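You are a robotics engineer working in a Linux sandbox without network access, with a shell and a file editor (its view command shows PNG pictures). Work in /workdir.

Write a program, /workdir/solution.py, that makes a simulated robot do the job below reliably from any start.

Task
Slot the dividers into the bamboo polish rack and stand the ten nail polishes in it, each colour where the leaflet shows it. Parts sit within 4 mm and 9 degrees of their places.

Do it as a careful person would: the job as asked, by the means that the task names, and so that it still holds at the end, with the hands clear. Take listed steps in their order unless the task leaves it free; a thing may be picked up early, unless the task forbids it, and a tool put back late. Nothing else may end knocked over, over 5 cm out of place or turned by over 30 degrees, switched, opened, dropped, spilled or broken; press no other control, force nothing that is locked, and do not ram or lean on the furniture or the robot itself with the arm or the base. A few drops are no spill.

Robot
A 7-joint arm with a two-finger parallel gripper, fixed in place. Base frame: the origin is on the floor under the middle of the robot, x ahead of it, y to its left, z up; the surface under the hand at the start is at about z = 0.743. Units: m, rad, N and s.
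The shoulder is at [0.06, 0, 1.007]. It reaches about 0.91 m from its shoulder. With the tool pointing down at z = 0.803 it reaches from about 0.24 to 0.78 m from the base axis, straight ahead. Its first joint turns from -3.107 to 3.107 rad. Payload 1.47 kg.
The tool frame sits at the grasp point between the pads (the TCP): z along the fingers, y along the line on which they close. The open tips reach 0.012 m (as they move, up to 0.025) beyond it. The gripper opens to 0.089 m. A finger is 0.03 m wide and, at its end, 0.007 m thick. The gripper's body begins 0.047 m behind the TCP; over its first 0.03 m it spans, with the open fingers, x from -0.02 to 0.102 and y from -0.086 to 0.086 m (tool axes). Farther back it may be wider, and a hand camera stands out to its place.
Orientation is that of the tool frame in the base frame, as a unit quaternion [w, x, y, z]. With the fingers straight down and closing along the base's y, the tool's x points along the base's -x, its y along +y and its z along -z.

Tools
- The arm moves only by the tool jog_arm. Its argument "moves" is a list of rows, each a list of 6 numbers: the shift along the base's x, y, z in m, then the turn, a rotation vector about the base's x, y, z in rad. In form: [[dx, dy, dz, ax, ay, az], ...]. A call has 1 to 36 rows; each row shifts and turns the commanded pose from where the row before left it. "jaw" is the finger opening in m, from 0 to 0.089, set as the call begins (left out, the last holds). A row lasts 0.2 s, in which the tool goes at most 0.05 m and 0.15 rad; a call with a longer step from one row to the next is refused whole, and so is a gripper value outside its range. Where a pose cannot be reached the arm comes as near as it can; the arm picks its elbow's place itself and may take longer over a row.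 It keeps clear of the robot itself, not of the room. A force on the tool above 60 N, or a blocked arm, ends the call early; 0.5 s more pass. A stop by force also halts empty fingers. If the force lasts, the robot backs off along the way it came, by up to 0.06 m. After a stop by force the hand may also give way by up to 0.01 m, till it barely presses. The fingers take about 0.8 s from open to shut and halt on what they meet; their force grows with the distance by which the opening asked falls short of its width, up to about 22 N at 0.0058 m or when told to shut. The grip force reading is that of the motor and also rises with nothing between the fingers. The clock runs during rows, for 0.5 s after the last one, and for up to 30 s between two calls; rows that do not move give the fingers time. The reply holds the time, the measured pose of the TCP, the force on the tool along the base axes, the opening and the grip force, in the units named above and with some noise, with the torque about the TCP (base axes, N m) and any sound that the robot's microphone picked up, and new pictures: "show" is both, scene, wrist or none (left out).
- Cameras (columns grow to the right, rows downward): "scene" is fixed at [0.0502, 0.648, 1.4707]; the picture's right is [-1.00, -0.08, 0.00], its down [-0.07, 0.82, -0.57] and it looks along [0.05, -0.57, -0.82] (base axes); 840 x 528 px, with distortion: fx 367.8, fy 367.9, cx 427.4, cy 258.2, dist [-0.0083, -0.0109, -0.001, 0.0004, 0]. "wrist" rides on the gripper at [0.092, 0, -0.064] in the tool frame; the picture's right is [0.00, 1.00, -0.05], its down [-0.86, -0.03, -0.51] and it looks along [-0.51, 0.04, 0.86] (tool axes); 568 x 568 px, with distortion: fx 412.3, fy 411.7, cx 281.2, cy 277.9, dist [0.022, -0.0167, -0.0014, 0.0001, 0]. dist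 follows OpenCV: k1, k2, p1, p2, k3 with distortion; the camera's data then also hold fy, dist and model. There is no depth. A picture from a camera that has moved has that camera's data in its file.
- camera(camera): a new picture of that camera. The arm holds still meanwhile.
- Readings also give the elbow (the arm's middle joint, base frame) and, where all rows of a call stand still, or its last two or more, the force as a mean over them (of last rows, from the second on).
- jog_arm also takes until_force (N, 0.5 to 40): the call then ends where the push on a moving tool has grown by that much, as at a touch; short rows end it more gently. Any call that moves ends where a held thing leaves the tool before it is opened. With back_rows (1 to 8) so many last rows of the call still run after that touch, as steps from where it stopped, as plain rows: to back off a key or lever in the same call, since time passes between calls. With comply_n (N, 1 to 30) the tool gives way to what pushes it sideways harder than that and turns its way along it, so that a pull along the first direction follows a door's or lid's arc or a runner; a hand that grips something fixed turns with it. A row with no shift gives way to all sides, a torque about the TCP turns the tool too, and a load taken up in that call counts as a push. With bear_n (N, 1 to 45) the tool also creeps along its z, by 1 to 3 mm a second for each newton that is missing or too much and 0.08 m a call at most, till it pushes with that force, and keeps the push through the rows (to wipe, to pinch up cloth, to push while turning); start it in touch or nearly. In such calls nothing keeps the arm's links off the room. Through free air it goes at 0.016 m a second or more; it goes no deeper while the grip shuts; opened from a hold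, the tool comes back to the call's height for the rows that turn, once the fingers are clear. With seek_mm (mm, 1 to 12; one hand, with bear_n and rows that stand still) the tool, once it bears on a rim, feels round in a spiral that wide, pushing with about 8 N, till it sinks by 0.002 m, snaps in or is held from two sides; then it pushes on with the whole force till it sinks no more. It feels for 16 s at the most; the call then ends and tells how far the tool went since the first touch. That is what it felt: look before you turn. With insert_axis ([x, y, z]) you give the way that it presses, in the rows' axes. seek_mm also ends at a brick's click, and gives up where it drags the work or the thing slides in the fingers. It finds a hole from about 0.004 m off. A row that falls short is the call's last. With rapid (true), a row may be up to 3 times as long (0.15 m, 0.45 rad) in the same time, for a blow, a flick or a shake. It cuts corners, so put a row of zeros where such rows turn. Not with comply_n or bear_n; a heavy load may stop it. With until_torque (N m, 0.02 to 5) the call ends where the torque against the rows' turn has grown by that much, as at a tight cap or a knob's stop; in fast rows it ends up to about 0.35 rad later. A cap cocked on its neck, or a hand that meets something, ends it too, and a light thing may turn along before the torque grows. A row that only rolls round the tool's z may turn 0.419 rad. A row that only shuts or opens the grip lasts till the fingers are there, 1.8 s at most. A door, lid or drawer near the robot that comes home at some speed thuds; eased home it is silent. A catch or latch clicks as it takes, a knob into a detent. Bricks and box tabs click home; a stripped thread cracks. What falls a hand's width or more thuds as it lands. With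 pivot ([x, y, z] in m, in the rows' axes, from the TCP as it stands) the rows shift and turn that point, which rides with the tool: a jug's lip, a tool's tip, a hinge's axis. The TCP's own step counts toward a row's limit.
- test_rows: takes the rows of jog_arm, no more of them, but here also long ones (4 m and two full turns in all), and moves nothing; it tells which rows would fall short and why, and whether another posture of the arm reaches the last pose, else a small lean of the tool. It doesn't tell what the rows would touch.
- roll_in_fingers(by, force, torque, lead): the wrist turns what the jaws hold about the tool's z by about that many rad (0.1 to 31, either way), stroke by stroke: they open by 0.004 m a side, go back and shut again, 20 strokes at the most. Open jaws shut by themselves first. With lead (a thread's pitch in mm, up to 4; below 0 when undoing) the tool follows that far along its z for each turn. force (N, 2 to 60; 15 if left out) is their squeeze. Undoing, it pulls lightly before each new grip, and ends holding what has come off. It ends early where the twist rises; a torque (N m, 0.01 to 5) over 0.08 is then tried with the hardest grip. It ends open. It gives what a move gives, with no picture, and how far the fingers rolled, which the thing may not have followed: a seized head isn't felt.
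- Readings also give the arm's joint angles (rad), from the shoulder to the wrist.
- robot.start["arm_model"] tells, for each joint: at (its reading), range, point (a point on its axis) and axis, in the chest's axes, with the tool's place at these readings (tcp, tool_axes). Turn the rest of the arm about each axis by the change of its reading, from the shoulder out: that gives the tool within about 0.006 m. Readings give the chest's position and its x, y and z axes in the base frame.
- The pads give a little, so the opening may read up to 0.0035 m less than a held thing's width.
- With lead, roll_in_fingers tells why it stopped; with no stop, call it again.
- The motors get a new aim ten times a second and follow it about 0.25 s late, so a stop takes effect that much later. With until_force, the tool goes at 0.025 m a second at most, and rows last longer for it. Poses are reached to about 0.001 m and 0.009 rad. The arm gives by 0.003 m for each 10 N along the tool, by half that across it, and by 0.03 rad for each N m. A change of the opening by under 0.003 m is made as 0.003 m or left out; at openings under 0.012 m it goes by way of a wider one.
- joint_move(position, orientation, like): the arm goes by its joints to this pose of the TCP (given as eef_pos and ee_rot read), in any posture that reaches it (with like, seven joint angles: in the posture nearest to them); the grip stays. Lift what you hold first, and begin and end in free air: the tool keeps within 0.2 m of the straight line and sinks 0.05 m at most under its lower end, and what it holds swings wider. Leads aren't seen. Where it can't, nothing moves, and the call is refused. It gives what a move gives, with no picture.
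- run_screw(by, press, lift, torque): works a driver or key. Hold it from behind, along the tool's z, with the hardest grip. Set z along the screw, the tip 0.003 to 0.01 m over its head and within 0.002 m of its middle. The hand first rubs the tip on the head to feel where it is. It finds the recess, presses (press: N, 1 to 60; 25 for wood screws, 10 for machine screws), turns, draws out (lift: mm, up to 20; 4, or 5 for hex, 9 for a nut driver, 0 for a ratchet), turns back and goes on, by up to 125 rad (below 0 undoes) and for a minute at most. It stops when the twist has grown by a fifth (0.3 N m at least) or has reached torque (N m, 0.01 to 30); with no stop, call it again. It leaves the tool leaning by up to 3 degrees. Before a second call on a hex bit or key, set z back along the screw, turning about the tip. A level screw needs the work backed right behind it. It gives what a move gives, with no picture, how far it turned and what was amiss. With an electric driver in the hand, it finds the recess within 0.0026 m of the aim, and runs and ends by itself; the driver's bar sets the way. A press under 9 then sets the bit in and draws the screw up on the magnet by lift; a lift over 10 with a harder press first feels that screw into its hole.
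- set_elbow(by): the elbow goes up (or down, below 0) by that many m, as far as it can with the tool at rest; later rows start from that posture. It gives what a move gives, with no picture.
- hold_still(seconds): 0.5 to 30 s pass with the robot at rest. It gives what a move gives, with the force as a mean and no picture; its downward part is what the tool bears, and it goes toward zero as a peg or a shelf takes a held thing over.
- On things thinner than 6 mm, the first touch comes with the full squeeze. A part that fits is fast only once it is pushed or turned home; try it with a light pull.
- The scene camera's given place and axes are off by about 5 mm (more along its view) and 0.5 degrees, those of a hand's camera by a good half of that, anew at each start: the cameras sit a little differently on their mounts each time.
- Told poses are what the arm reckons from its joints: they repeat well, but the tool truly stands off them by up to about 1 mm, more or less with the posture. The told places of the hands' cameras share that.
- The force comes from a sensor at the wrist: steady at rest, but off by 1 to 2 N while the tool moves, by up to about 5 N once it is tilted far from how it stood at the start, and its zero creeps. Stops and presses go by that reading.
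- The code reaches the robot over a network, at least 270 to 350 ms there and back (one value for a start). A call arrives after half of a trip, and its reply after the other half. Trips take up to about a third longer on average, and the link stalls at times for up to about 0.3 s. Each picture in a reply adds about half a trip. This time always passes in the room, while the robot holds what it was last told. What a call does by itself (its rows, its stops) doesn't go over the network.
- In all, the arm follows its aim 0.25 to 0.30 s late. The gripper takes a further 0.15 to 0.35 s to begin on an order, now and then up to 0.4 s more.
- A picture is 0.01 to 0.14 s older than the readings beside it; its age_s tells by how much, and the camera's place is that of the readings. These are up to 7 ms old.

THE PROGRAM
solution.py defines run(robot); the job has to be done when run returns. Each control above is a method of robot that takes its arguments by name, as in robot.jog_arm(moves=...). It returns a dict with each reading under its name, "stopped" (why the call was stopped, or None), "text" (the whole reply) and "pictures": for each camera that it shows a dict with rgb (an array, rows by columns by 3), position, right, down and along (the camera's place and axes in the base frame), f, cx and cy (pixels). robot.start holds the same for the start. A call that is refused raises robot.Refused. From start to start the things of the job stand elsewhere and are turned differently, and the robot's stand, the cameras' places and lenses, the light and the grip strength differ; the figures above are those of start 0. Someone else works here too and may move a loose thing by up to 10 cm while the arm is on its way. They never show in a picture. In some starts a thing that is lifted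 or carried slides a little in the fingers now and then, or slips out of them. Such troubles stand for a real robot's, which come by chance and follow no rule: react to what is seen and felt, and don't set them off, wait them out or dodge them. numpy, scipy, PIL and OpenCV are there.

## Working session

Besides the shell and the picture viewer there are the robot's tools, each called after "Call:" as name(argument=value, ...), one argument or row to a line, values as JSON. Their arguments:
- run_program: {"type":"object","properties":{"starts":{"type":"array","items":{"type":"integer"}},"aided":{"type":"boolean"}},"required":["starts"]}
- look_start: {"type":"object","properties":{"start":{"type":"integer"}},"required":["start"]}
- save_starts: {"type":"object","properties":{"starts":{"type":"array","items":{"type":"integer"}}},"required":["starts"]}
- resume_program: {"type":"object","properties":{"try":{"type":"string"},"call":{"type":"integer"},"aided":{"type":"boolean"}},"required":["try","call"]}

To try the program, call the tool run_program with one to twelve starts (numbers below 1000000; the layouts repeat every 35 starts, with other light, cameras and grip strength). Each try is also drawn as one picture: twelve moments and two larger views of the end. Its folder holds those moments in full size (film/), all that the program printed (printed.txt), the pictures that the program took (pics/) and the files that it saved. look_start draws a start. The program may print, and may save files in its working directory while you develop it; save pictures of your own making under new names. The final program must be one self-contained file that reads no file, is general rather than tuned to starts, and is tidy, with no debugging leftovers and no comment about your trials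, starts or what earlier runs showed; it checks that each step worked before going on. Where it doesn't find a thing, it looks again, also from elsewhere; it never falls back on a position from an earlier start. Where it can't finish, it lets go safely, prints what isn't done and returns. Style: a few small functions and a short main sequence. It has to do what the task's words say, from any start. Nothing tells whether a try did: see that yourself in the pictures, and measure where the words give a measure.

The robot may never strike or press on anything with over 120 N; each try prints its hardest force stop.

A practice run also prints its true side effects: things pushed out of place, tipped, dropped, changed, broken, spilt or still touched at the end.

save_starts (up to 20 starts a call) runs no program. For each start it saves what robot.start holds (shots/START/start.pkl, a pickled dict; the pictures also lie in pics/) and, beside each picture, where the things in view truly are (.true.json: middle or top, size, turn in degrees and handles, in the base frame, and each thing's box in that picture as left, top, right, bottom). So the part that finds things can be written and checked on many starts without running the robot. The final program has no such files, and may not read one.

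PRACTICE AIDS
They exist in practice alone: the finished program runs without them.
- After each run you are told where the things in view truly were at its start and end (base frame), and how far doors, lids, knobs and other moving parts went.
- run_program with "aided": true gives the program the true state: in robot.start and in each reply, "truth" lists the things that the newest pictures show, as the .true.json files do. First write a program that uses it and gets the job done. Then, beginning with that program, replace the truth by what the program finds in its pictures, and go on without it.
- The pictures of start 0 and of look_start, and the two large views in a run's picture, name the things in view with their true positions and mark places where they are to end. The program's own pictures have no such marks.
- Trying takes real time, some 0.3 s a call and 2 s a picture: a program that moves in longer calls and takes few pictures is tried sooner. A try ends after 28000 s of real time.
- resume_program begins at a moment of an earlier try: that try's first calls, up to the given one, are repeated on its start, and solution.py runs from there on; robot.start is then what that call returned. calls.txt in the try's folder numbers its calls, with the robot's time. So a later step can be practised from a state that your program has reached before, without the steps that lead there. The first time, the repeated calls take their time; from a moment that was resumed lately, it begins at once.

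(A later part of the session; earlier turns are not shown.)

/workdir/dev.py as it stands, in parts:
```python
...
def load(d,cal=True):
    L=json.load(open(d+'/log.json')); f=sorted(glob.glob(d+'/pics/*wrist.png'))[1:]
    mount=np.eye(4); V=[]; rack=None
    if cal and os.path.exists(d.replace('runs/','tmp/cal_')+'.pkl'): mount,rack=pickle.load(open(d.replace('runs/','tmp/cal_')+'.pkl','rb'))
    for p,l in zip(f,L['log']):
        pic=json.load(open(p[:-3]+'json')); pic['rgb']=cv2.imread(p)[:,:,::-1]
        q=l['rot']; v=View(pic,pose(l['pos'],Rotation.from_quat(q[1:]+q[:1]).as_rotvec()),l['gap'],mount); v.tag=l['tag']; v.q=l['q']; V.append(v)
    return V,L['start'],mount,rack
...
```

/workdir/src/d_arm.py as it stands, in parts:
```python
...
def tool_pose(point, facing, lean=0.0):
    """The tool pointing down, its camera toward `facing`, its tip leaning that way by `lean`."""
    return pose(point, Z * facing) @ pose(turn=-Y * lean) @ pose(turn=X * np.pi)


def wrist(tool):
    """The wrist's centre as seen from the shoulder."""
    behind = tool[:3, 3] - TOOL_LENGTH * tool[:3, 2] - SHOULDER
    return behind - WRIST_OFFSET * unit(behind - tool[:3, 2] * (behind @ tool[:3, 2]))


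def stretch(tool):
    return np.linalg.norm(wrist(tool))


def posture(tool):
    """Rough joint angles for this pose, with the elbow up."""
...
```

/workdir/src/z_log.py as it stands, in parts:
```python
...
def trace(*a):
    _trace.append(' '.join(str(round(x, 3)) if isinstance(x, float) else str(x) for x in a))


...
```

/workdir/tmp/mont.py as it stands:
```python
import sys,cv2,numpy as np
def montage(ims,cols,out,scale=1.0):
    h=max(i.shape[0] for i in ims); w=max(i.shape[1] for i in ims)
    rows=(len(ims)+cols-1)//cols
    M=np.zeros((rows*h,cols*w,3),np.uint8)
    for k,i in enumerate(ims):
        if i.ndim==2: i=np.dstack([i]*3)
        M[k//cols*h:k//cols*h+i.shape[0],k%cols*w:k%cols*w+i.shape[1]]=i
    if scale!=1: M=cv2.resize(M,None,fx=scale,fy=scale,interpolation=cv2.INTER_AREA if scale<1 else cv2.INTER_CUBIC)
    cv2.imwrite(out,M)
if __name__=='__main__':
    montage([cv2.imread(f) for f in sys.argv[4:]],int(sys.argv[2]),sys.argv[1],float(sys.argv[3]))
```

Call:
run_program(
  starts=[106,107,110,112,114,116,119,120],
  aided=true,
)

```text
start 106: the program ran to its end; ended at 493 s after 351 calls; force stops 0; side effects: none; picture: runs/011_start106/film.png
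truly, at the start (base frame, m): bamboo polish rack middle [0.47, 0.328, 0.755], turned -49.0 degrees; long divider middle [0.704, 0.231, 0.76], turned 138.0 degrees; short divider middle [0.299, 0.571, 0.76], turned 127.0 degrees; short divider middle [0.339, 0.601, 0.76], turned 127.0 degrees; short divider middle [0.364, 0.484, 0.76], turned 127.0 degrees; short divider middle [0.404, 0.513, 0.76], turned 127.0 degrees; purple nail polish middle [0.172, 0.505, 0.792], turned 40.0 degrees; yellow nail polish middle [0.611, 0.198, 0.792], turned 56.0 degrees; black nail polish middle [0.584, 0.041, 0.777], turned -93.0 degrees; orange nail polish middle [0.745, 0.257, 0.792], turned 14.0 degrees; teal nail polish middle [0.348, 0.427, 0.792], turned 100.0 degrees; green nail polish middle [0.249, 0.373, 0.792], turned 4.0 degrees; blue nail polish middle [0.532, 0.082, 0.777], turned 45.0 degrees; red nail polish middle [0.221, 0.455, 0.792], turned -158.0 degrees; pink nail polish middle [0.74, 0.017, 0.777], turned 59.0 degrees; white nail polish middle [0.269, 0.474, 0.792], turned -64.0 degrees
truly, at the end (base frame, m): bamboo polish rack middle [0.47, 0.328, 0.755], turned -49.0 degrees; long divider middle [0.471, 0.328, 0.766], turned -49.0 degrees; short divider middle [0.435, 0.369, 0.766], turned 41.0 degrees; short divider middle [0.459, 0.342, 0.766], turned 41.0 degrees; short divider middle [0.483, 0.314, 0.766], turned 41.0 degrees; short divider middle [0.506, 0.286, 0.766], turned 41.0 degrees; purple nail polish middle [0.438, 0.396, 0.787], turned 40.0 degrees; yellow nail polish middle [0.461, 0.368, 0.787], turned 131.0 degrees; black nail polish middle [0.485, 0.339, 0.787], turned -139.0 degrees; orange nail polish middle [0.508, 0.313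, 0.787], turned -50.0 degrees; teal nail polish middle [0.531, 0.284, 0.787], turned 41.0 degrees; green nail polish middle [0.41, 0.371, 0.787], turned -48.0 degrees; blue nail polish middle [0.434, 0.344, 0.787], turned 42.0 degrees; red nail polish middle [0.458, 0.317, 0.787], turned 130.0 degrees; pink nail polish middle [0.481, 0.287, 0.787], turned 130.0 degrees; white nail polish middle [0.504, 0.26, 0.787], turned -49.0 degrees

start 107: the program ran to its end; ended at 513 s after 351 calls; force stops 0; side effects: none; picture: runs/011_start107/film.png
truly, at the start (base frame, m): bamboo polish rack middle [0.532, 0.366, 0.759], turned 76.0 degrees; long divider middle [0.736, 0.203, 0.764], turned 139.0 degrees; short divider middle [0.334, 0.537, 0.764], turned 135.0 degrees; short divider middle [0.367, 0.57, 0.764], turned 135.0 degrees; short divider middle [0.407, 0.464, 0.764], turned 135.0 degrees; short divider middle [0.44, 0.498, 0.764], turned 135.0 degrees; pink nail polish middle [0.699, -0.052, 0.78], turned 97.0 degrees; black nail polish middle [0.7, 0.154, 0.794], turned -176.0 degrees; orange nail polish middle [0.621, -0.001, 0.78], turned 172.0 degrees; purple nail polish middle [0.385, 0.396, 0.794], turned 152.0 degrees; teal nail polish middle [0.327, 0.374, 0.794], turned -37.0 degrees; red nail polish middle [0.252, 0.509, 0.794], turned -162.0 degrees; blue nail polish middle [0.571, 0.05, 0.78], turned -10.0 degrees; yellow nail polish middle [0.241, 0.44, 0.794], turned -73.0 degrees; green nail polish middle [0.769, 0.21, 0.794], turned 106.0 degrees; white nail polish middle [0.282, 0.381, 0.794], turned 109.0 degrees
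truly, at the end (base frame, m): bamboo polish rack middle [0.532, 0.366, 0.759], turned 76.0 degrees; long divider middle [0.532, 0.366, 0.769], turned -104.0 degrees; short divider middle [0.519, 0.316, 0.769], turned -15.0 degrees; short divider middle [0.528, 0.35, 0.769], turned -14.0 degrees; short divider middle [0.536, 0.383, 0.769], turned -15.0 degrees; short divider middle [0.545, 0.416, 0.769], turned -14.0 degrees; pink nail polish middle [0.499, 0.304, 0.789], turned 165.0 degrees; black nail polish middle [0.506, 0.338, 0.789], turned -104.0 degrees; orange nail polish middle [0.516, 0.371, 0.789], turned -104.0 degrees; purple nail polish middle [0.523, 0.405, 0.789], turned 165.0 degrees; teal nail polish middle [0.533, 0.437, 0.789], turned -12.0 degrees; red nail polish middle [0.531, 0.296, 0.789], turned 167.0 degrees; blue nail polish middle [0.541, 0.328, 0.789], turned 76.0 degrees; yellow nail polish middle [0.548, 0.363, 0.789], turned -104.0 degrees; green nail polish middle [0.557, 0.395, 0.789], turned 165.0 degrees; white nail polish middle [0.566, 0.428, 0.789], turned 166.0 degrees

start 110: the program ran to its end; ended at 532 s after 351 calls; force stops 0; side effects: none; picture: runs/011_start110/film.png
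truly, at the start (base frame, m): bamboo polish rack middle [0.476, 0.246, 0.753], turned 31.0 degrees; long divider middle [0.736, 0.197, 0.758], turned 142.0 degrees; short divider middle [0.278, 0.532, 0.758], turned 142.0 degrees; short divider middle [0.309, 0.571, 0.758], turned 142.0 degrees; short divider middle [0.364, 0.464, 0.758], turned 142.0 degrees; short divider middle [0.395, 0.503, 0.758], turned 142.0 degrees; purple nail polish middle [0.229, 0.507, 0.79], turned -136.0 degrees; yellow nail polish middle [0.693, 0.111, 0.79], turned 71.0 degrees; black nail polish middle [0.591, 0.1, 0.79], turned -15.0 degrees; orange nail polish middle [0.699, 0.03, 0.79], turned -53.0 degrees; teal nail polish middle [0.286, 0.321, 0.79], turned 52.0 degrees; green nail polish middle [0.326, 0.394, 0.79], turned -70.0 degrees; blue nail polish middle [0.155, 0.452, 0.79], turned 154.0 degrees; red nail polish middle [0.613, 0.149, 0.79], turned 173.0 degrees; pink nail polish middle [0.291, 0.44, 0.79], turned 174.0 degrees; white nail polish middle [0.776, 0.072, 0.79], turned 79.0 degrees
truly, at the end (base frame, m): bamboo polish rack middle [0.476, 0.246, 0.753], turned 31.0 degrees; long divider middle [0.476, 0.246, 0.764], turned -149.0 degrees; short divider middle [0.429, 0.218, 0.764], turned 121.0 degrees; short divider middle [0.46, 0.237, 0.764], turned -59.0 degrees; short divider middle [0.492, 0.256, 0.764], turned -59.0 degrees; short divider middle [0.523, 0.275, 0.764], turned -59.0 degrees; purple nail polish middle [0.405, 0.224, 0.785], turned -149.0 degrees; yellow nail polish middle [0.436, 0.243, 0.785], turned 121.0 degrees; black nail polish middle [0.466, 0.262, 0.785], turned 30.0 degrees; orange nail polish middle [0.499, 0.281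, 0.785], turned -58.0 degrees; teal nail polish middle [0.529, 0.3, 0.785], turned 31.0 degrees; green nail polish middle [0.424, 0.193, 0.785], turned -149.0 degrees; blue nail polish middle [0.454, 0.212, 0.785], turned 122.0 degrees; red nail polish middle [0.486, 0.231, 0.785], turned -149.0 degrees; pink nail polish middle [0.518, 0.25, 0.785], turned 121.0 degrees; white nail polish middle [0.548, 0.268, 0.785], turned 126.0 degrees

start 112: the program ran to its end; ended at 542 s after 364 calls; force stops 0; side effects: none; picture: runs/011_start112/film.png
truly, at the start (base frame, m): bamboo polish rack middle [0.541, 0.376, 0.763], turned 82.0 degrees; long divider middle [0.743, 0.22, 0.767], turned 137.0 degrees; short divider middle [0.355, 0.58, 0.768], turned 114.0 degrees; short divider middle [0.401, 0.6, 0.768], turned 114.0 degrees; short divider middle [0.399, 0.479, 0.768], turned 114.0 degrees; short divider middle [0.445, 0.5, 0.768], turned 114.0 degrees; purple nail polish middle [0.275, 0.424, 0.8], turned -3.0 degrees; teal nail polish middle [0.247, 0.478, 0.8], turned 96.0 degrees; red nail polish middle [0.585, 0.159, 0.8], turned -96.0 degrees; pink nail polish middle [0.708, 0.023, 0.8], turned 173.0 degrees; yellow nail polish middle [0.348, 0.421, 0.8], turned 109.0 degrees; orange nail polish middle [0.692, 0.16, 0.8], turned -117.0 degrees; black nail polish middle [0.557, 0.089, 0.785], turned -27.0 degrees; blue nail polish middle [0.666, 0.238, 0.8], turned -101.0 degrees; green nail polish middle [0.274, 0.38, 0.8], turned 84.0 degrees; white nail polish middle [0.219, 0.53, 0.8], turned -134.0 degrees
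truly, at the end (base frame, m): bamboo polish rack middle [0.54, 0.376, 0.763], turned 83.0 degrees; long divider middle [0.54, 0.376, 0.773], turned -97.0 degrees; short divider middle [0.533, 0.322, 0.774], turned -7.0 degrees; short divider middle [0.538, 0.358, 0.774], turned -8.0 degrees; short divider middle [0.542, 0.395, 0.774], turned -7.0 degrees; short divider middle [0.547, 0.43, 0.774], turned -8.0 degrees; purple nail polish middle [0.512, 0.306, 0.795], turned -8.0 degrees; teal nail polish middle [0.516, 0.343, 0.795], turned 83.0 degrees; red nail polish middle [0.522, 0.378, 0.795], turned -98.0 degrees; pink nail polish middle [0.526, 0.415, 0.795], turned -98.0 degrees; yellow nail polish middle [0.531, 0.45, 0.795], turned 83.0 degrees; orange nail polish middle [0.548, 0.302, 0.795], turned -97.0 degrees; black nail polish middle [0.553, 0.337, 0.795], turned -8.0 degrees; blue nail polish middle [0.557, 0.375, 0.795], turned -97.0 degrees; green nail polish middle [0.563, 0.41, 0.795], turned 83.0 degrees; white nail polish middle [0.567, 0.446, 0.795], turned -97.0 degrees

start 114: the program ran to its end; ended at 536 s after 351 calls; force stops 0; side effects: none; picture: runs/011_start114/film.png
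truly, at the start (base frame, m): bamboo polish rack middle [0.57, 0.348, 0.763], turned 75.0 degrees; long divider middle [0.799, 0.259, 0.768], turned 143.0 degrees; short divider middle [0.351, 0.566, 0.768], turned 154.0 degrees; short divider middle [0.375, 0.614, 0.768], turned 154.0 degrees; short divider middle [0.457, 0.514, 0.768], turned 154.0 degrees; short divider middle [0.481, 0.562, 0.768], turned 154.0 degrees; pink nail polish middle [0.747, -0.009, 0.786], turned 18.0 degrees; black nail polish middle [0.634, 0.106, 0.786], turned 164.0 degrees; orange nail polish middle [0.393, 0.379, 0.802], turned -141.0 degrees; purple nail polish middle [0.257, 0.464, 0.802], turned -154.0 degrees; teal nail polish middle [0.368, 0.46, 0.802], turned -129.0 degrees; red nail polish middle [0.716, 0.212, 0.802], turned 103.0 degrees; blue nail polish middle [0.839, 0.119, 0.802], turned 76.0 degrees; yellow nail polish middle [0.32, 0.414, 0.802], turned 108.0 degrees; green nail polish middle [0.435, 0.334, 0.802], turned 72.0 degrees; white nail polish middle [0.642, 0.163, 0.802], turned -38.0 degrees
truly, at the end (base frame, m): bamboo polish rack middle [0.57, 0.348, 0.763], turned 75.0 degrees; long divider middle [0.569, 0.348, 0.775], turned -105.0 degrees; short divider middle [0.554, 0.292, 0.775], turned 165.0 degrees; short divider middle [0.564, 0.329, 0.775], turned 165.0 degrees; short divider middle [0.575, 0.367, 0.775], turned 165.0 degrees; short divider middle [0.585, 0.405, 0.775], turned 165.0 degrees; pink nail polish middle [0.53, 0.279, 0.797], turned 75.0 degrees; black nail polish middle [0.54, 0.315, 0.797], turned 165.0 degrees; orange nail polish middle [0.55, 0.354, 0.797], turned -107.0 degrees; purple nail polish middle [0.561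, 0.391, 0.797], turned 164.0 degrees; teal nail polish middle [0.572, 0.429, 0.797], turned -104.0 degrees; red nail polish middle [0.569, 0.269, 0.797], turned 74.0 degrees; blue nail polish middle [0.578, 0.304, 0.797], turned 165.0 degrees; yellow nail polish middle [0.588, 0.343, 0.797], turned 165.0 degrees; green nail polish middle [0.599, 0.38, 0.797], turned 76.0 degrees; white nail polish middle [0.609, 0.419, 0.797], turned -15.0 degrees

start 116: the program crashed; ended at 44 s after 31 calls; force stops 0; side effects: polish long is still touched; picture: runs/011_start116/film.png
truly, at the start (base frame, m): bamboo polish rack middle [0.581, 0.372, 0.759], turned 50.0 degrees; long divider middle [0.811, 0.238, 0.765], turned -40.0 degrees; short divider middle [0.378, 0.574, 0.765], turned -40.0 degrees; short divider middle [0.412, 0.615, 0.765], turned -40.0 degrees; short divider middle [0.468, 0.499, 0.765], turned -40.0 degrees; short divider middle [0.502, 0.54, 0.765], turned -40.0 degrees; purple nail polish middle [0.352, 0.403, 0.799], turned -60.0 degrees; yellow nail polish middle [0.351, 0.509, 0.799], turned -54.0 degrees; black nail polish middle [0.65, 0.094, 0.783], turned 22.0 degrees; orange nail polish middle [0.759, 0.154, 0.799], turned -29.0 degrees; teal nail polish middle [0.444, 0.445, 0.799], turned 22.0 degrees; green nail polish middle [0.607, 0.177, 0.799], turned 162.0 degrees; blue nail polish middle [0.701, 0.023, 0.783], turned -152.0 degrees; red nail polish middle [0.271, 0.478, 0.799], turned -28.0 degrees; pink nail polish middle [0.815, -0.005, 0.783], turned 67.0 degrees; white nail polish middle [0.543, 0.486, 0.799], turned 57.0 degrees
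truly, at the end (base frame, m): bamboo polish rack middle [0.581, 0.372, 0.759], turned 50.0 degrees; long divider middle [0.811, 0.237, 0.9], turned -40.0 degrees; short divider middle [0.378, 0.574, 0.765], turned -40.0 degrees; short divider middle [0.412, 0.615, 0.765], turned -40.0 degrees; short divider middle [0.468, 0.499, 0.765], turned -40.0 degrees; short divider middle [0.502, 0.54, 0.765], turned -40.0 degrees; purple nail polish middle [0.352, 0.403, 0.799], turned -60.0 degrees; yellow nail polish middle [0.351, 0.509, 0.799], turned -54.0 degrees; black nail polish middle [0.65, 0.094, 0.783], turned 22.0 degrees; orange nail polish middle [0.758, 0.153, 0.799], turned -29.0 degrees; teal nail polish middle [0.444, 0.445, 0.799], turned 22.0 degrees; green nail polish middle [0.606, 0.177, 0.799], turned 162.0 degrees; blue nail polish middle [0.701, 0.023, 0.783], turned -152.0 degrees; red nail polish middle [0.271, 0.478, 0.799], turned -28.0 degrees; pink nail polish middle [0.815, -0.005, 0.783], turned 67.0 degrees; white nail polish middle [0.543, 0.486, 0.799], turned 57.0 degrees
Traceback (most recent call last):
  File "solution.py", line 430, in travel
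    self.note(self.robot.joint_move(position=way[0][:3, 3].tolist(), orientation=[w, x, y, z],
              ~~~~~~~~~~~~~~~~~~~~~^^^^^^^^^^^^^^^^^^^^^^^^^^^^^^^^^^^^^^^^^^^^^^^^^^^^^^^^^^^
  File "solution.py", line 592, in call
    r = getattr(self._r, name)(**k)
Refused: it found no way there; nothing moved

The above exception was the direct cause of the following exception:

Traceback (most recent call last):
  File "solution.py", line 616, in run
    _run(LOG)
    ~~~~^^^^^
  File "solution.py", line 566, in run
    arm.travel(within_reach(tgt(up))) if up>0.1 else arm.jog(tgt(up))
    ~~~~~~~~~~^^^^^^^^^^^^^^^^^^^^^^^
  File "solution.py", line 433, in travel
    raise Trouble(f"the arm cannot get there: {refusal}") from refusal
<run_path>.Trouble: the arm cannot get there: it found no way there; nothing moved

start 119: the program ran to its end; ended at 476 s after 351 calls; force stops 0; side effects: none; picture: runs/011_start119/film.png
truly, at the start (base frame, m): bamboo polish rack middle [0.407, 0.351, 0.747], turned 35.0 degrees; long divider middle [0.673, 0.227, 0.752], turned 126.0 degrees; short divider middle [0.241, 0.615, 0.752], turned 125.0 degrees; short divider middle [0.28, 0.643, 0.752], turned 125.0 degrees; short divider middle [0.302, 0.528, 0.752], turned 125.0 degrees; short divider middle [0.341, 0.555, 0.752], turned 125.0 degrees; teal nail polish middle [0.13, 0.566, 0.782], turned -169.0 degrees; red nail polish middle [0.167, 0.481, 0.782], turned -46.0 degrees; black nail polish middle [0.543, 0.128, 0.782], turned 92.0 degrees; pink nail polish middle [0.557, 0.033, 0.768], turned 127.0 degrees; yellow nail polish middle [0.669, 0.143, 0.782], turned 11.0 degrees; blue nail polish middle [0.536, 0.17, 0.782], turned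 119.0 degrees; green nail polish middle [0.684, 0.279, 0.782], turned -153.0 degrees; purple nail polish middle [0.242, 0.478, 0.782], turned 138.0 degrees; orange nail polish middle [0.172, 0.58, 0.782], turned -73.0 degrees; white nail polish middle [0.193, 0.431, 0.782], turned 37.0 degrees
truly, at the end (base frame, m): bamboo polish rack middle [0.407, 0.351, 0.747], turned 35.0 degrees; long divider middle [0.407, 0.351, 0.757], turned -145.0 degrees; short divider middle [0.363, 0.321, 0.757], turned 125.0 degrees; short divider middle [0.392, 0.341, 0.757], turned 125.0 degrees; short divider middle [0.422, 0.361, 0.757], turned 125.0 degrees; short divider middle [0.451, 0.382, 0.757], turned 125.0 degrees; teal nail polish middle [0.34, 0.325, 0.778], turned 124.0 degrees; red nail polish middle [0.368, 0.346, 0.778], turned -56.0 degrees; black nail polish middle [0.397, 0.365, 0.778], turned 125.0 degrees; pink nail polish middle [0.426, 0.385, 0.778], turned 125.0 degrees; yellow nail polish middle [0.455, 0.406, 0.778], turned 35.0 degrees; blue nail polish middle [0.359, 0.296, 0.778], turned -145.0 degrees; green nail polish middle [0.389, 0.316, 0.778], turned -146.0 degrees; purple nail polish middle [0.418, 0.337, 0.778], turned 126.0 degrees; orange nail polish middle [0.447, 0.357, 0.778], turned -145.0 degrees; white nail polish middle [0.476, 0.377, 0.778], turned 34.0 degrees

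start 120: the program ran to its end; ended at 526 s after 354 calls; force stops 0; side effects: none; picture: runs/011_start120/film.png
truly, at the start (base frame, m): bamboo polish rack middle [0.477, 0.35, 0.755], turned -36.0 degrees; long divider middle [0.693, 0.229, 0.76], turned 141.0 degrees; short divider middle [0.284, 0.587, 0.76], turned 136.0 degrees; short divider middle [0.32, 0.623, 0.76], turned 136.0 degrees; short divider middle [0.365, 0.508, 0.76], turned 136.0 degrees; short divider middle [0.4, 0.545, 0.76], turned 136.0 degrees; purple nail polish middle [0.317, 0.453, 0.792], turned 111.0 degrees; black nail polish middle [0.27, 0.508, 0.792], turned -106.0 degrees; pink nail polish middle [0.628, -0.022, 0.777], turned 74.0 degrees; blue nail polish middle [0.692, 0.178, 0.792], turned -59.0 degrees; teal nail polish middle [0.718, 0.135, 0.792], turned 13.0 degrees; red nail polish middle [0.16, 0.518, 0.792], turned 149.0 degrees; green nail polish middle [0.521, 0.18, 0.792], turned -115.0 degrees; orange nail polish middle [0.588, 0.032, 0.777], turned 153.0 degrees; yellow nail polish middle [0.246, 0.443, 0.792], turned 152.0 degrees; white nail polish middle [0.289, 0.361, 0.792], turned 156.0 degrees
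truly, at the end (base frame, m): bamboo polish rack middle [0.477, 0.348, 0.754], turned -37.0 degrees; long divider middle [0.477, 0.348, 0.766], turned 143.0 degrees; short divider middle [0.432, 0.382, 0.766], turned 53.0 degrees; short divider middle [0.462, 0.359, 0.766], turned 53.0 degrees; short divider middle [0.492, 0.337, 0.766], turned 53.0 degrees; short divider middle [0.522, 0.314, 0.766], turned 53.0 degrees; purple nail polish middle [0.428, 0.408, 0.787], turned 54.0 degrees; black nail polish middle [0.458, 0.386, 0.787], turned 143.0 degrees; pink nail polish middle [0.49, 0.363, 0.787], turned 53.0 degrees; blue nail polish middle [0.519, 0.341, 0.787], turned -36.0 degrees; teal nail polish middle [0.548, 0.319, 0.787], turned -37.0 degrees; red nail polish middle [0.406, 0.379, 0.787], turned 142.0 degrees; green nail polish middle [0.435, 0.356, 0.787], turned -128.0 degrees; orange nail polish middle [0.466, 0.334, 0.787], turned -127.0 degrees; yellow nail polish middle [0.495, 0.31, 0.787], turned 143.0 degrees; white nail polish middle [0.526, 0.288, 0.787], turned 143.0 degrees
```

```bash
cd /workdir && for d in runs/011_* runs/010_*; do echo $d $(grep -c MOVED $d/trace.txt); done | tr '\n' ' '; python3 - <<'E'
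import glob,re,numpy as np
for d in sorted(glob.glob('/workdir/runs/01[01]_*')):
    name=None;first=None
    for l in open(d+'/trace.txt'):
        if 'cost' in l: name=l.split(' cost')[0]; first=None
        m=re.search(r'^\s+(lift|over|in [-\d.]+) (\d+) in hand \[(.*?)\] yaw (\S+) tilt (\S+) gap (\S+)',l)
        if m:
            v=np.array(m[3].split()+[m[4],m[5],m[6]],float)
            if first is None: first=v
            if np.abs(v-first).max()>2: print(d[-9:],name,m[1],m[2],(v-first).round(1))
E
tail -12 runs/011_start116/trace.txt | cut -c1-200; tail -5 runs/011_start116/calls.txt | cut -c1-400
```

```text
runs/011_start106 0 runs/011_start107 0 runs/011_start110 0 runs/011_start112 0 runs/011_start114 0 runs/011_start116 0 runs/011_start119 0 runs/011_start120 0 runs/010_start0 0 runs/010_start13 0 0_start13 purple nail polish over 145 [-0.7 -0.2  0.3 89.8  1.   0. ]
0_start13 purple nail polish over 147 [-1.3  0.2  0.7 89.8  0.   0. ]
0_start13 purple nail polish in 3.7 149 [-0.5 -0.5  0.  89.8  0.   0. ]
_start107 pink nail polish over 145 [-0.5  0.6  2.9 -1.8  1.  -0.2]
_start107 pink nail polish over 147 [-0.3  0.3  3.4 -1.7  1.  -0.2]
_start107 pink nail polish in 3.4 149 [-0.4  0.6  3.3 -1.3  0.  -0.2]
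_start107 red nail polish over 255 [ 0.4  1.   4.5  2.6  1.  -0.2]
_start107 red nail polish over 257 [ 0.6  0.4  4.2  2.   1.  -0.2]
_start107 red nail polish in 4.7 259 [-0.4  0.7  4.9  2.   1.  -0.2]
_start110 short divider over 79 [-0.5 -2.4  0.  -0.3  0.   0. ]
_start110 short divider in 16.0 81 [ 0.5 -2.2  0.6  0.2  0.   0. ]
_start110 short divider over 100 [ 0.7 -2.4 -0.3  0.2  1.   0. ]
_start110 short divider over 123 [ 1.6 -1.7  2.6  0.2  0.   0. ]
_start110 short divider over 125 [ 0.3 -0.9  2.2  0.2  0.   0. ]
_start110 short divider in 16.1 127 [ 1.1 -2.3  1.9  0.2  0.   0. ]
_start110 white nail polish over 343 [-0.2 -0.9  1.3  5.1  0.   0. ]
_start110 white nail polish over 345 [-0.2  0.5  1.   5.1  0.   0. ]
_start110 white nail polish in 1.5 347 [-0.2  0.2  0.7  5.1  1.   0. ]
_start112 green nail polish over 336 [-1.  -0.8  2.1 -0.1  0.   0. ]
_start120 black nail polish over 170 [ 0.6 -0.6  2.8  1.1  0.  -0.3]
_start120 black nail polish over 172 [ 0.6  0.7  3.3  1.1  0.  -0.3]
_start120 black nail polish in 2.2 174 [ 0.8 -0.   3.3  1.1  0.  -0.3]
_start120 blue nail polish over 216 [ 0.1 -0.2  2.9  0.7  1.  -0.3]
_start120 blue nail polish in 2.7 218 [ 0.1  0.6  2.9  1.1  0.  -0.3]
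[-0.27  0.13  0.41  2.68  0.69  0.4   0.96 -2.77 -0.42 -5.89  2.7 ]
long divider cost 2.182 time 0.106 lean 45.0
  fit [ 0.11 -0.62  0.15  6.55] 0.937
  fit [-0.02  0.05  0.15 -0.05] 0.921
   down 26 in hand [-10.07  -0.89  25.43] yaw -0.1 tilt 0 gap 15.6 F [ 1.4 -1.   0.1] rack [0.581, 0.372, 0.759] 50.0
   shut 27 in hand [-9.4  -0.17 25.96] yaw -0.2 tilt 0 gap 3.0 F [ 1.5 -1.2 -0.3] rack [0.581, 0.372, 0.759] 50.0
  expect [-9.19 -0.56 25.47]
   lift 29 in hand [-9.82  0.03 26.25] yaw -0.2 tilt 0 gap 3.0 F [ 1.1 -0.9 -0.6] rack [0.581, 0.372, 0.759] 50.0
26 38.5 s jog_arm
27 40.1 s jog_arm
28 40.4 s camera
29 42.4 s jog_arm
30 44.0 s jog_arm
```

```bash
cd /workdir && python3 - <<'E'
import glob,json,numpy as np
for d in sorted(glob.glob('/workdir/runs/01[01]_*')):
    L=json.load(open(d+'/calls.json')); prev=L['start']
    for i,l in enumerate(L['log']):
        if 'truth' not in l: continue
        for a,b in zip(prev[:16],l['truth'][:16]):
            m=np.linalg.norm(np.subtract(a['centre'],b['centre']))
            if m>0.004 and 'eef_pos' in l and np.linalg.norm(np.subtract(b['centre'],l['eef_pos']))>0.07: print(d[-9:],i,l['call'],a['name'],b['name'],a['centre'],b['centre'])
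        prev=l['truth']
L=json.load(open('/workdir/runs/011_start116/calls.json'))['log']
for l in L[-9:]: print({k:l[k] for k in ('call','args','eef_pos','ee_rot','joint angles') if k in l})
print(L[-3]['truth'][16:])
E
```

```text
{'call': 'camera', 'args': {'camera': 'wrist'}}
{'call': 'jog_arm', 'args': {}, 'eef_pos': [0.8024, 0.2451, 0.8259], 'ee_rot': [0.131, 0.867, -0.317, 0.361], 'joint angles': [0.515, 1.178, -0.068, 0.813, -0.82, 0.991, 1.611]}
{'call': 'camera', 'args': {'camera': 'wrist'}}
{'call': 'jog_arm', 'args': {'jaw': 0.015199174593623629}, 'eef_pos': [0.8018, 0.2447, 0.8221], 'ee_rot': [0.128, 0.872, -0.309, 0.357], 'joint angles': [0.51, 1.173, -0.063, 0.831, -0.82, 0.976, 1.599]}
{'call': 'jog_arm', 'args': {'until_force': 5}, 'eef_pos': [0.8021, 0.2443, 0.7901], 'ee_rot': [0.131, 0.869, -0.315, 0.36], 'joint angles': [0.515, 1.241, -0.08, 0.794, -0.824, 0.956, 1.639]}
{'call': 'jog_arm', 'args': {'jaw': 0.0}, 'eef_pos': [0.8019, 0.2444, 0.79], 'ee_rot': [0.131, 0.869, -0.314, 0.36], 'joint angles': [0.515, 1.241, -0.08, 0.796, -0.824, 0.956, 1.637]}
{'call': 'camera', 'args': {'camera': 'wrist'}}
{'call': 'jog_arm', 'args': {}, 'eef_pos': [0.8021, 0.2445, 0.8105], 'ee_rot': [0.131, 0.869, -0.314, 0.36], 'joint angles': [0.515, 1.203, -0.077, 0.812, -0.817, 0.972, 1.618]}
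{'call': 'jog_arm', 'args': {}, 'eef_pos': [0.8021, 0.2446, 0.9253], 'ee_rot': [0.13, 0.869, -0.314, 0.359], 'joint angles': [0.52, 1.061, -0.059, 0.761, -0.757, 1.115, 1.466]}
[]
```

```bash
cd /workdir && python3 - <<'E'
exec(open('dev.py').read())
for f in (50,-130):
    t=tool_pose(np.array([0.575,0.365,0.915]),np.radians(f),np.radians(45))
    print(np.array(posture(t)),stretch(t),wrist(t))
st=pickle.load(open('shots/0/start.pkl','rb'))
for j in st['arm_model']['joints'] if 'joints' in st['arm_model'] else [st['arm_model']]: print(j)
print({k:v for k,v in st['arm_model'].items() if k!='joints'})
E
```

```text
[ 0.549  0.317  0.     2.185 -1.093 -0.256  0.847] 0.4092029089158149 [0.348 0.213 0.033]
[ 0.689  1.216  0.     0.4   -0.174  2.295  2.895] 0.7586379820516027 [0.577 0.475 0.134]
{'at': [1.62647, -0.63216, -1.00234, 1.93173, -0.5222, 1.58389, -2.42234], 'range': [[-3.05433, 3.05433], [-2.02458, 2.05949], [-3.05433, 3.05433], [-0.05236, 3.15905], [-3.05433, 3.05433], [-1.65806, 3.10669], [-3.05433, 3.05433]], 'point': [[0.06, 0.0, 0.0], [0.06, 0.0, 0.0], [0.0696, -0.1729, 0.2364], [0.1125, -0.1477, 0.2531], [0.3952, 0.048, 0.3246], [0.3952, 0.048, 0.3246], [0.4525, 0.0979, 0.2276]], 'axis': [[0.0, 0.0, 1.0], [-0.9985, -0.0556, 0.0], [0.0329, -0.59, 0.8067], [-0.5753, 0.6489, 0.498], [0.753, 0.6579, 0.0128], [-0.6579, 0.7531, -0.0008], [0.0003, -0.0008, -1.0]], 'slides': [False, False, False, False, False, False, False], 'tcp': [0.4525, 0.0978, 0.0778], 'tool_axes': [[-1.0, 0.0012, -0.0003], [0.0012, 1.0, -0.0008], [0.0003, -0.0008, -1.0]]}
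{'at': [1.62647, -0.63216, -1.00234, 1.93173, -0.5222, 1.58389, -2.42234], 'range': [[-3.05433, 3.05433], [-2.02458, 2.05949], [-3.05433, 3.05433], [-0.05236, 3.15905], [-3.05433, 3.05433], [-1.65806, 3.10669], [-3.05433, 3.05433]], 'point': [[0.06, 0.0, 0.0], [0.06, 0.0, 0.0], [0.0696, -0.1729, 0.2364], [0.1125, -0.1477, 0.2531], [0.3952, 0.048, 0.3246], [0.3952, 0.048, 0.3246], [0.4525, 0.0979, 0.2276]], 'axis': [[0.0, 0.0, 1.0], [-0.9985, -0.0556, 0.0], [0.0329, -0.59, 0.8067], [-0.5753, 0.6489, 0.498], [0.753, 0.6579, 0.0128], [-0.6579, 0.7531, -0.0008], [0.0003, -0.0008, -1.0]], 'slides': [False, False, False, False, False, False, False], 'tcp': [0.4525, 0.0978, 0.0778], 'tool_axes': [[-1.0, 0.0012, -0.0003], [0.0012, 1.0, -0.0008], [0.0003, -0.0008, -1.0]]}
```

```bash
cd /workdir
python3 - <<'E'
exec(open('dev.py').read())
V,T,m,R=load('/workdir/runs/007_start31')
montage([v.rgb[:,:,::-1] for v in V if v.tag in('find','A','B','leaf')],5,'tmp/m.jpg',0.62)
for t in T: print(t)
E
```

```text
{'name': 'bamboo polish rack', 'centre': [0.529, 0.195, 0.759], 'size': [0.193, 0.087, 0.033], 'yaw': -55.0, 'tilt': 0, 'foot_top_z': [0.742, 0.775]}
{'name': 'long divider', 'centre': [0.763, 0.111, 0.764], 'size': [0.18, 0.003, 0.035], 'yaw': 144.0, 'tilt': 0, 'foot_top_z': [0.746, 0.781]}
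{'name': 'short divider', 'centre': [0.361, 0.449, 0.764], 'size': [0.073, 0.003, 0.035], 'yaw': 134.0, 'tilt': 0, 'foot_top_z': [0.746, 0.781]}
{'name': 'short divider', 'centre': [0.396, 0.483, 0.764], 'size': [0.073, 0.003, 0.035], 'yaw': 134.0, 'tilt': 0, 'foot_top_z': [0.746, 0.781]}
{'name': 'short divider', 'centre': [0.435, 0.372, 0.764], 'size': [0.073, 0.003, 0.035], 'yaw': 134.0, 'tilt': 0, 'foot_top_z': [0.746, 0.781]}
{'name': 'short divider', 'centre': [0.47, 0.405, 0.764], 'size': [0.073, 0.003, 0.035], 'yaw': 134.0, 'tilt': 0, 'foot_top_z': [0.746, 0.781]}
{'name': 'yellow nail polish', 'centre': [0.33, 0.372, 0.795], 'size': [0.03, 0.03, 0.076], 'yaw': 78.0, 'tilt': 0, 'foot_top_z': [0.757, 0.833]}
{'name': 'blue nail polish', 'centre': [0.814, 0.024, 0.795], 'size': [0.03, 0.03, 0.076], 'yaw': 134.0, 'tilt': 0, 'foot_top_z': [0.757, 0.833]}
{'name': 'teal nail polish', 'centre': [0.456, 0.173, 0.757], 'size': [0.03, 0.03, 0.076], 'yaw': 147.0, 'tilt': 90, 'foot_top_z': [0.742, 0.773]}
{'name': 'orange nail polish', 'centre': [0.68, 0.062, 0.795], 'size': [0.03, 0.03, 0.076], 'yaw': 7.0, 'tilt': 0, 'foot_top_z': [0.757, 0.833]}
{'name': 'green nail polish', 'centre': [0.554, -0.064, 0.757], 'size': [0.03, 0.03, 0.076], 'yaw': -124.0, 'tilt': 90, 'foot_top_z': [0.742, 0.773]}
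{'name': 'red nail polish', 'centre': [0.252, 0.359, 0.795], 'size': [0.03, 0.03, 0.076], 'yaw': 127.0, 'tilt': 0, 'foot_top_z': [0.757, 0.833]}
{'name': 'pink nail polish', 'centre': [0.691, -0.119, 0.78], 'size': [0.03, 0.03, 0.076], 'yaw': -73.0, 'tilt': 0, 'foot_top_z': [0.742, 0.818]}
{'name': 'black nail polish', 'centre': [0.611, -0.088, 0.757], 'size': [0.03, 0.03, 0.076], 'yaw': -40.0, 'tilt': 90, 'foot_top_z': [0.742, 0.773]}
{'name': 'purple nail polish', 'centre': [0.289, 0.315, 0.795], 'size': [0.03, 0.03, 0.076], 'yaw': 139.0, 'tilt': 0, 'foot_top_z': [0.757, 0.833]}
{'name': 'white nail polish', 'centre': [0.594, 0.377, 0.757], 'size': [0.03, 0.03, 0.076], 'yaw': -178.0, 'tilt': 90, 'foot_top_z': [0.742, 0.773]}
```

View /workdir/tmp/m.jpg

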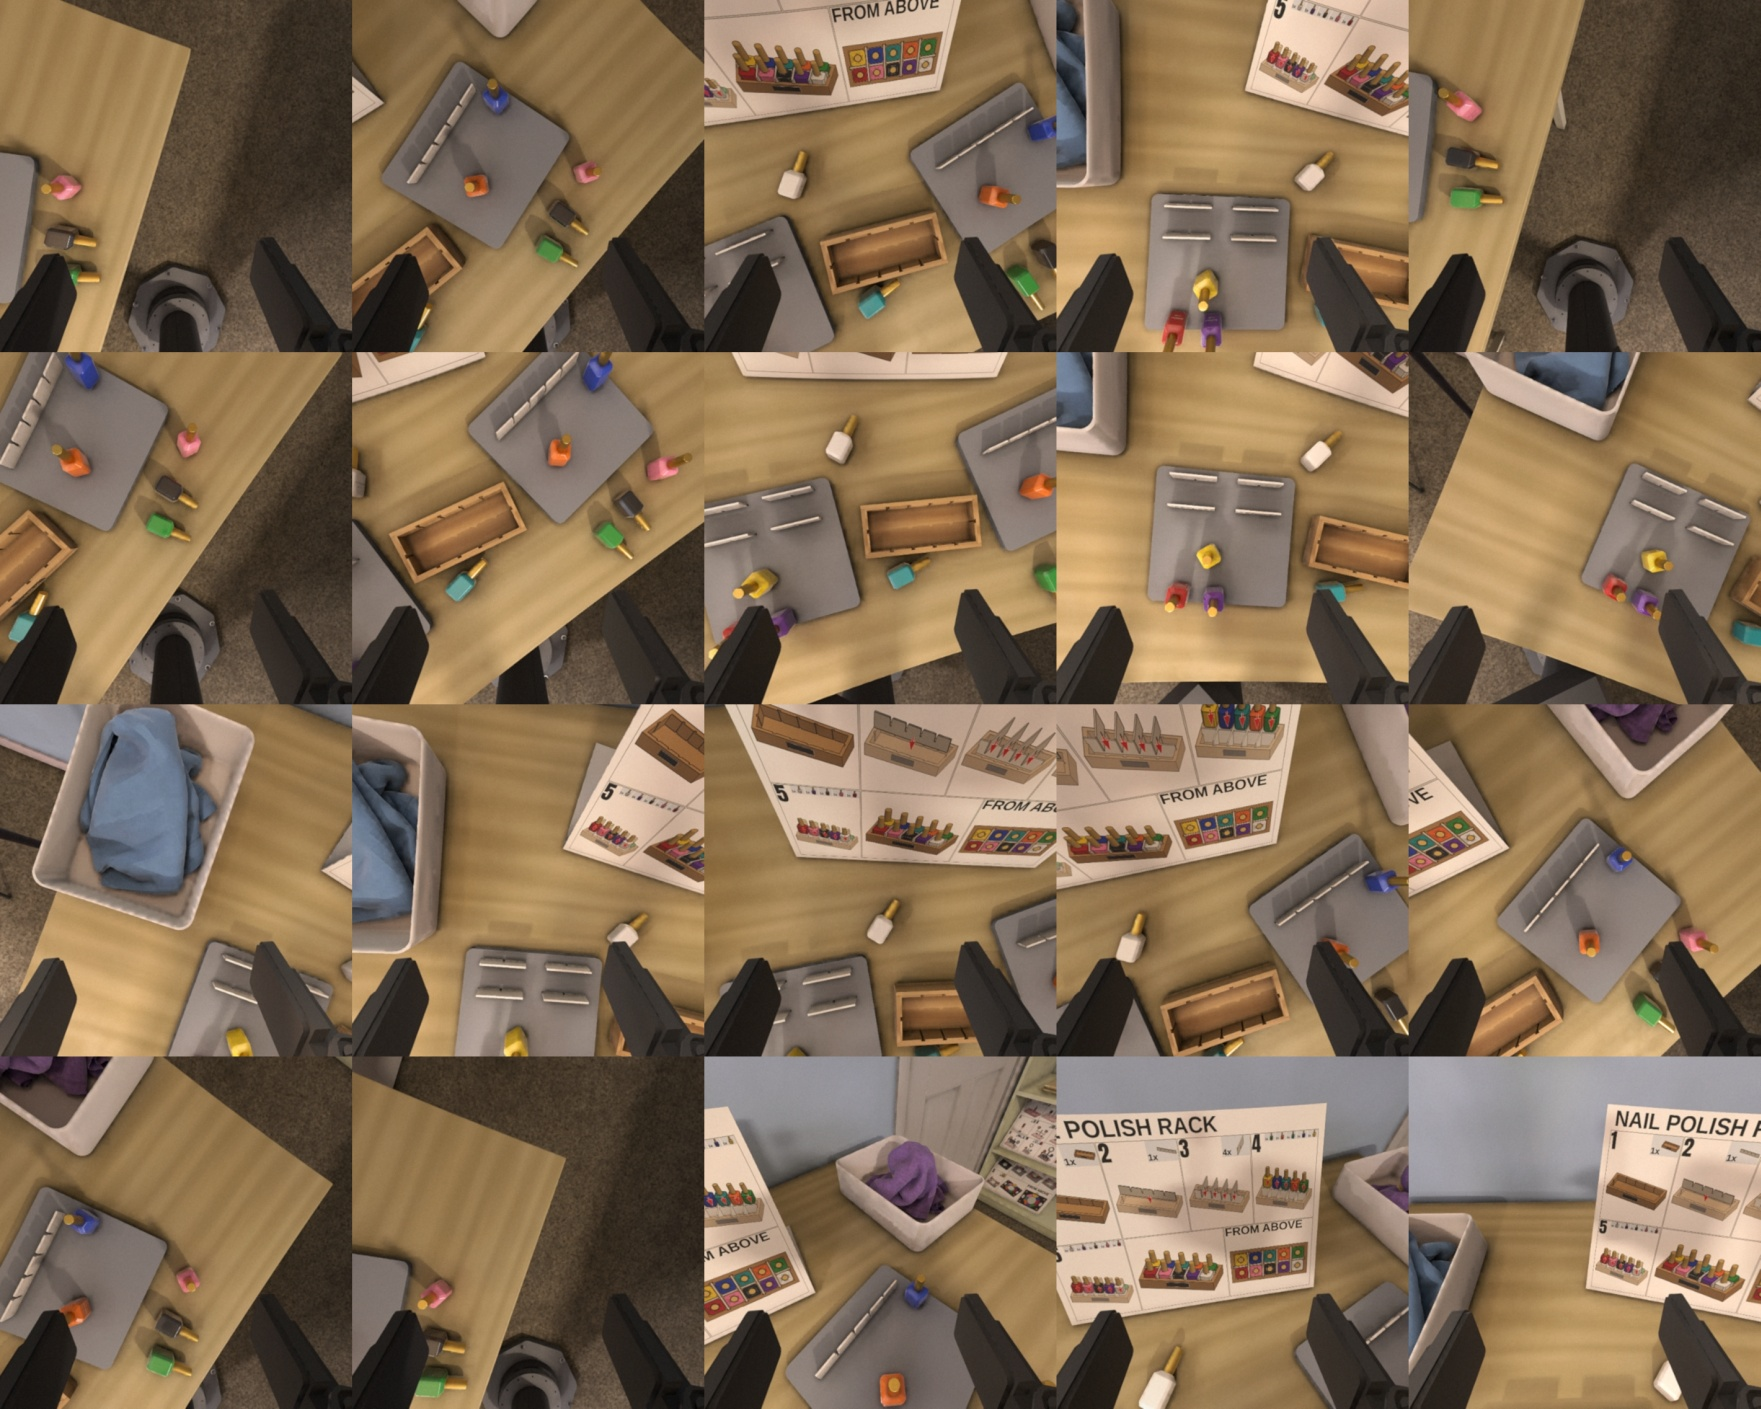

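```bash
cd /workdir; python3 - <<'E'
import json,glob,collections,numpy as np
names=collections.Counter()
for s in range(35):
    for f in glob.glob(f'/workdir/shots/{s}/pics/*.true.json'):
        T=json.load(open(f)); T=T if isinstance(T,list) else T.get('things',T)
        for t in T: names[t['name']]+=1
print(names)
L=json.load(open('/workdir/runs/011_start106/calls.json'))
print([t['name'] for t in L['start']][14:])
for l in L['log'][:30]:
    if 'truth' in l and len(l['truth'])!=16: print(l['call'],l['truth'][16:])
for s in range(35):
    f=glob.glob(f'/workdir/shots/{s}/pics/*scene*.true.json')[0]; T=json.load(open(f)); T=T if isinstance(T,list) else T.get('things',T)
    for t in T:
        if t.get('tilt',0)>20 and 'nail' in t['name']:
            c=np.array(t['centre']); az=np.degrees(np.arctan2(c[1],c[0]-.06))
            print(s,t['name'][:6],'r %.3f az %.0f yaw %.0f rel %.0f'%(np.hypot(c[0]-.06,c[1]),az,t['yaw'],(t['yaw']-az+180)%360-180),'h',round(t['foot_top_z'][0]-T[0]['foot_top_z'][0],3),round(t['foot_top_z'][1]-t['foot_top_z'][0],3))
E
```

```text
Counter({'short divider': 280, 'bamboo polish rack': 70, 'long divider': 70, 'purple nail polish': 70, 'black nail polish': 70, 'pink nail polish': 70, 'blue nail polish': 70, 'teal nail polish': 70, 'red nail polish': 70, 'green nail polish': 70, 'orange nail polish': 70, 'yellow nail polish': 70, 'white nail polish': 70})
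['pink nail polish', 'white nail polish']
4 green  r 0.865 az 11 yaw 35 rel 24 h 0.0 0.03
6 blue n r 0.795 az -14 yaw -143 rel -129 h 0.0 0.032
12 purple r 0.499 az 32 yaw -26 rel -58 h 0.0 0.03
18 green  r 0.804 az 20 yaw -141 rel -161 h 0.0 0.029
25 blue n r 0.758 az -2 yaw 61 rel 63 h 0.0 0.033
27 pink n r 0.630 az -4 yaw 43 rel 47 h 0.0 0.032
27 white  r 0.458 az 65 yaw 95 rel 30 h 0.0 0.032
31 teal n r 0.432 az 24 yaw 147 rel 123 h 0.0 0.031
31 green  r 0.498 az -7 yaw -124 rel -117 h 0.0 0.031
31 black  r 0.558 az -9 yaw -40 rel -31 h 0.0 0.031
31 white  r 0.654 az 35 yaw -178 rel 147 h 0.0 0.031
32 blue n r 0.570 az -3 yaw 128 rel 131 h -0.003 0.047
33 pink n r 0.616 az -6 yaw 19 rel 25 h 0.0 0.029
34 pink n r 0.734 az -4 yaw 149 rel 153 h 0.0 0.028
34 teal n r 0.373 az 45 yaw -55 rel -100 h 0.0 0.028
34 white  r 0.395 az 74 yaw 127 rel 53 h -0.003 0.041
```

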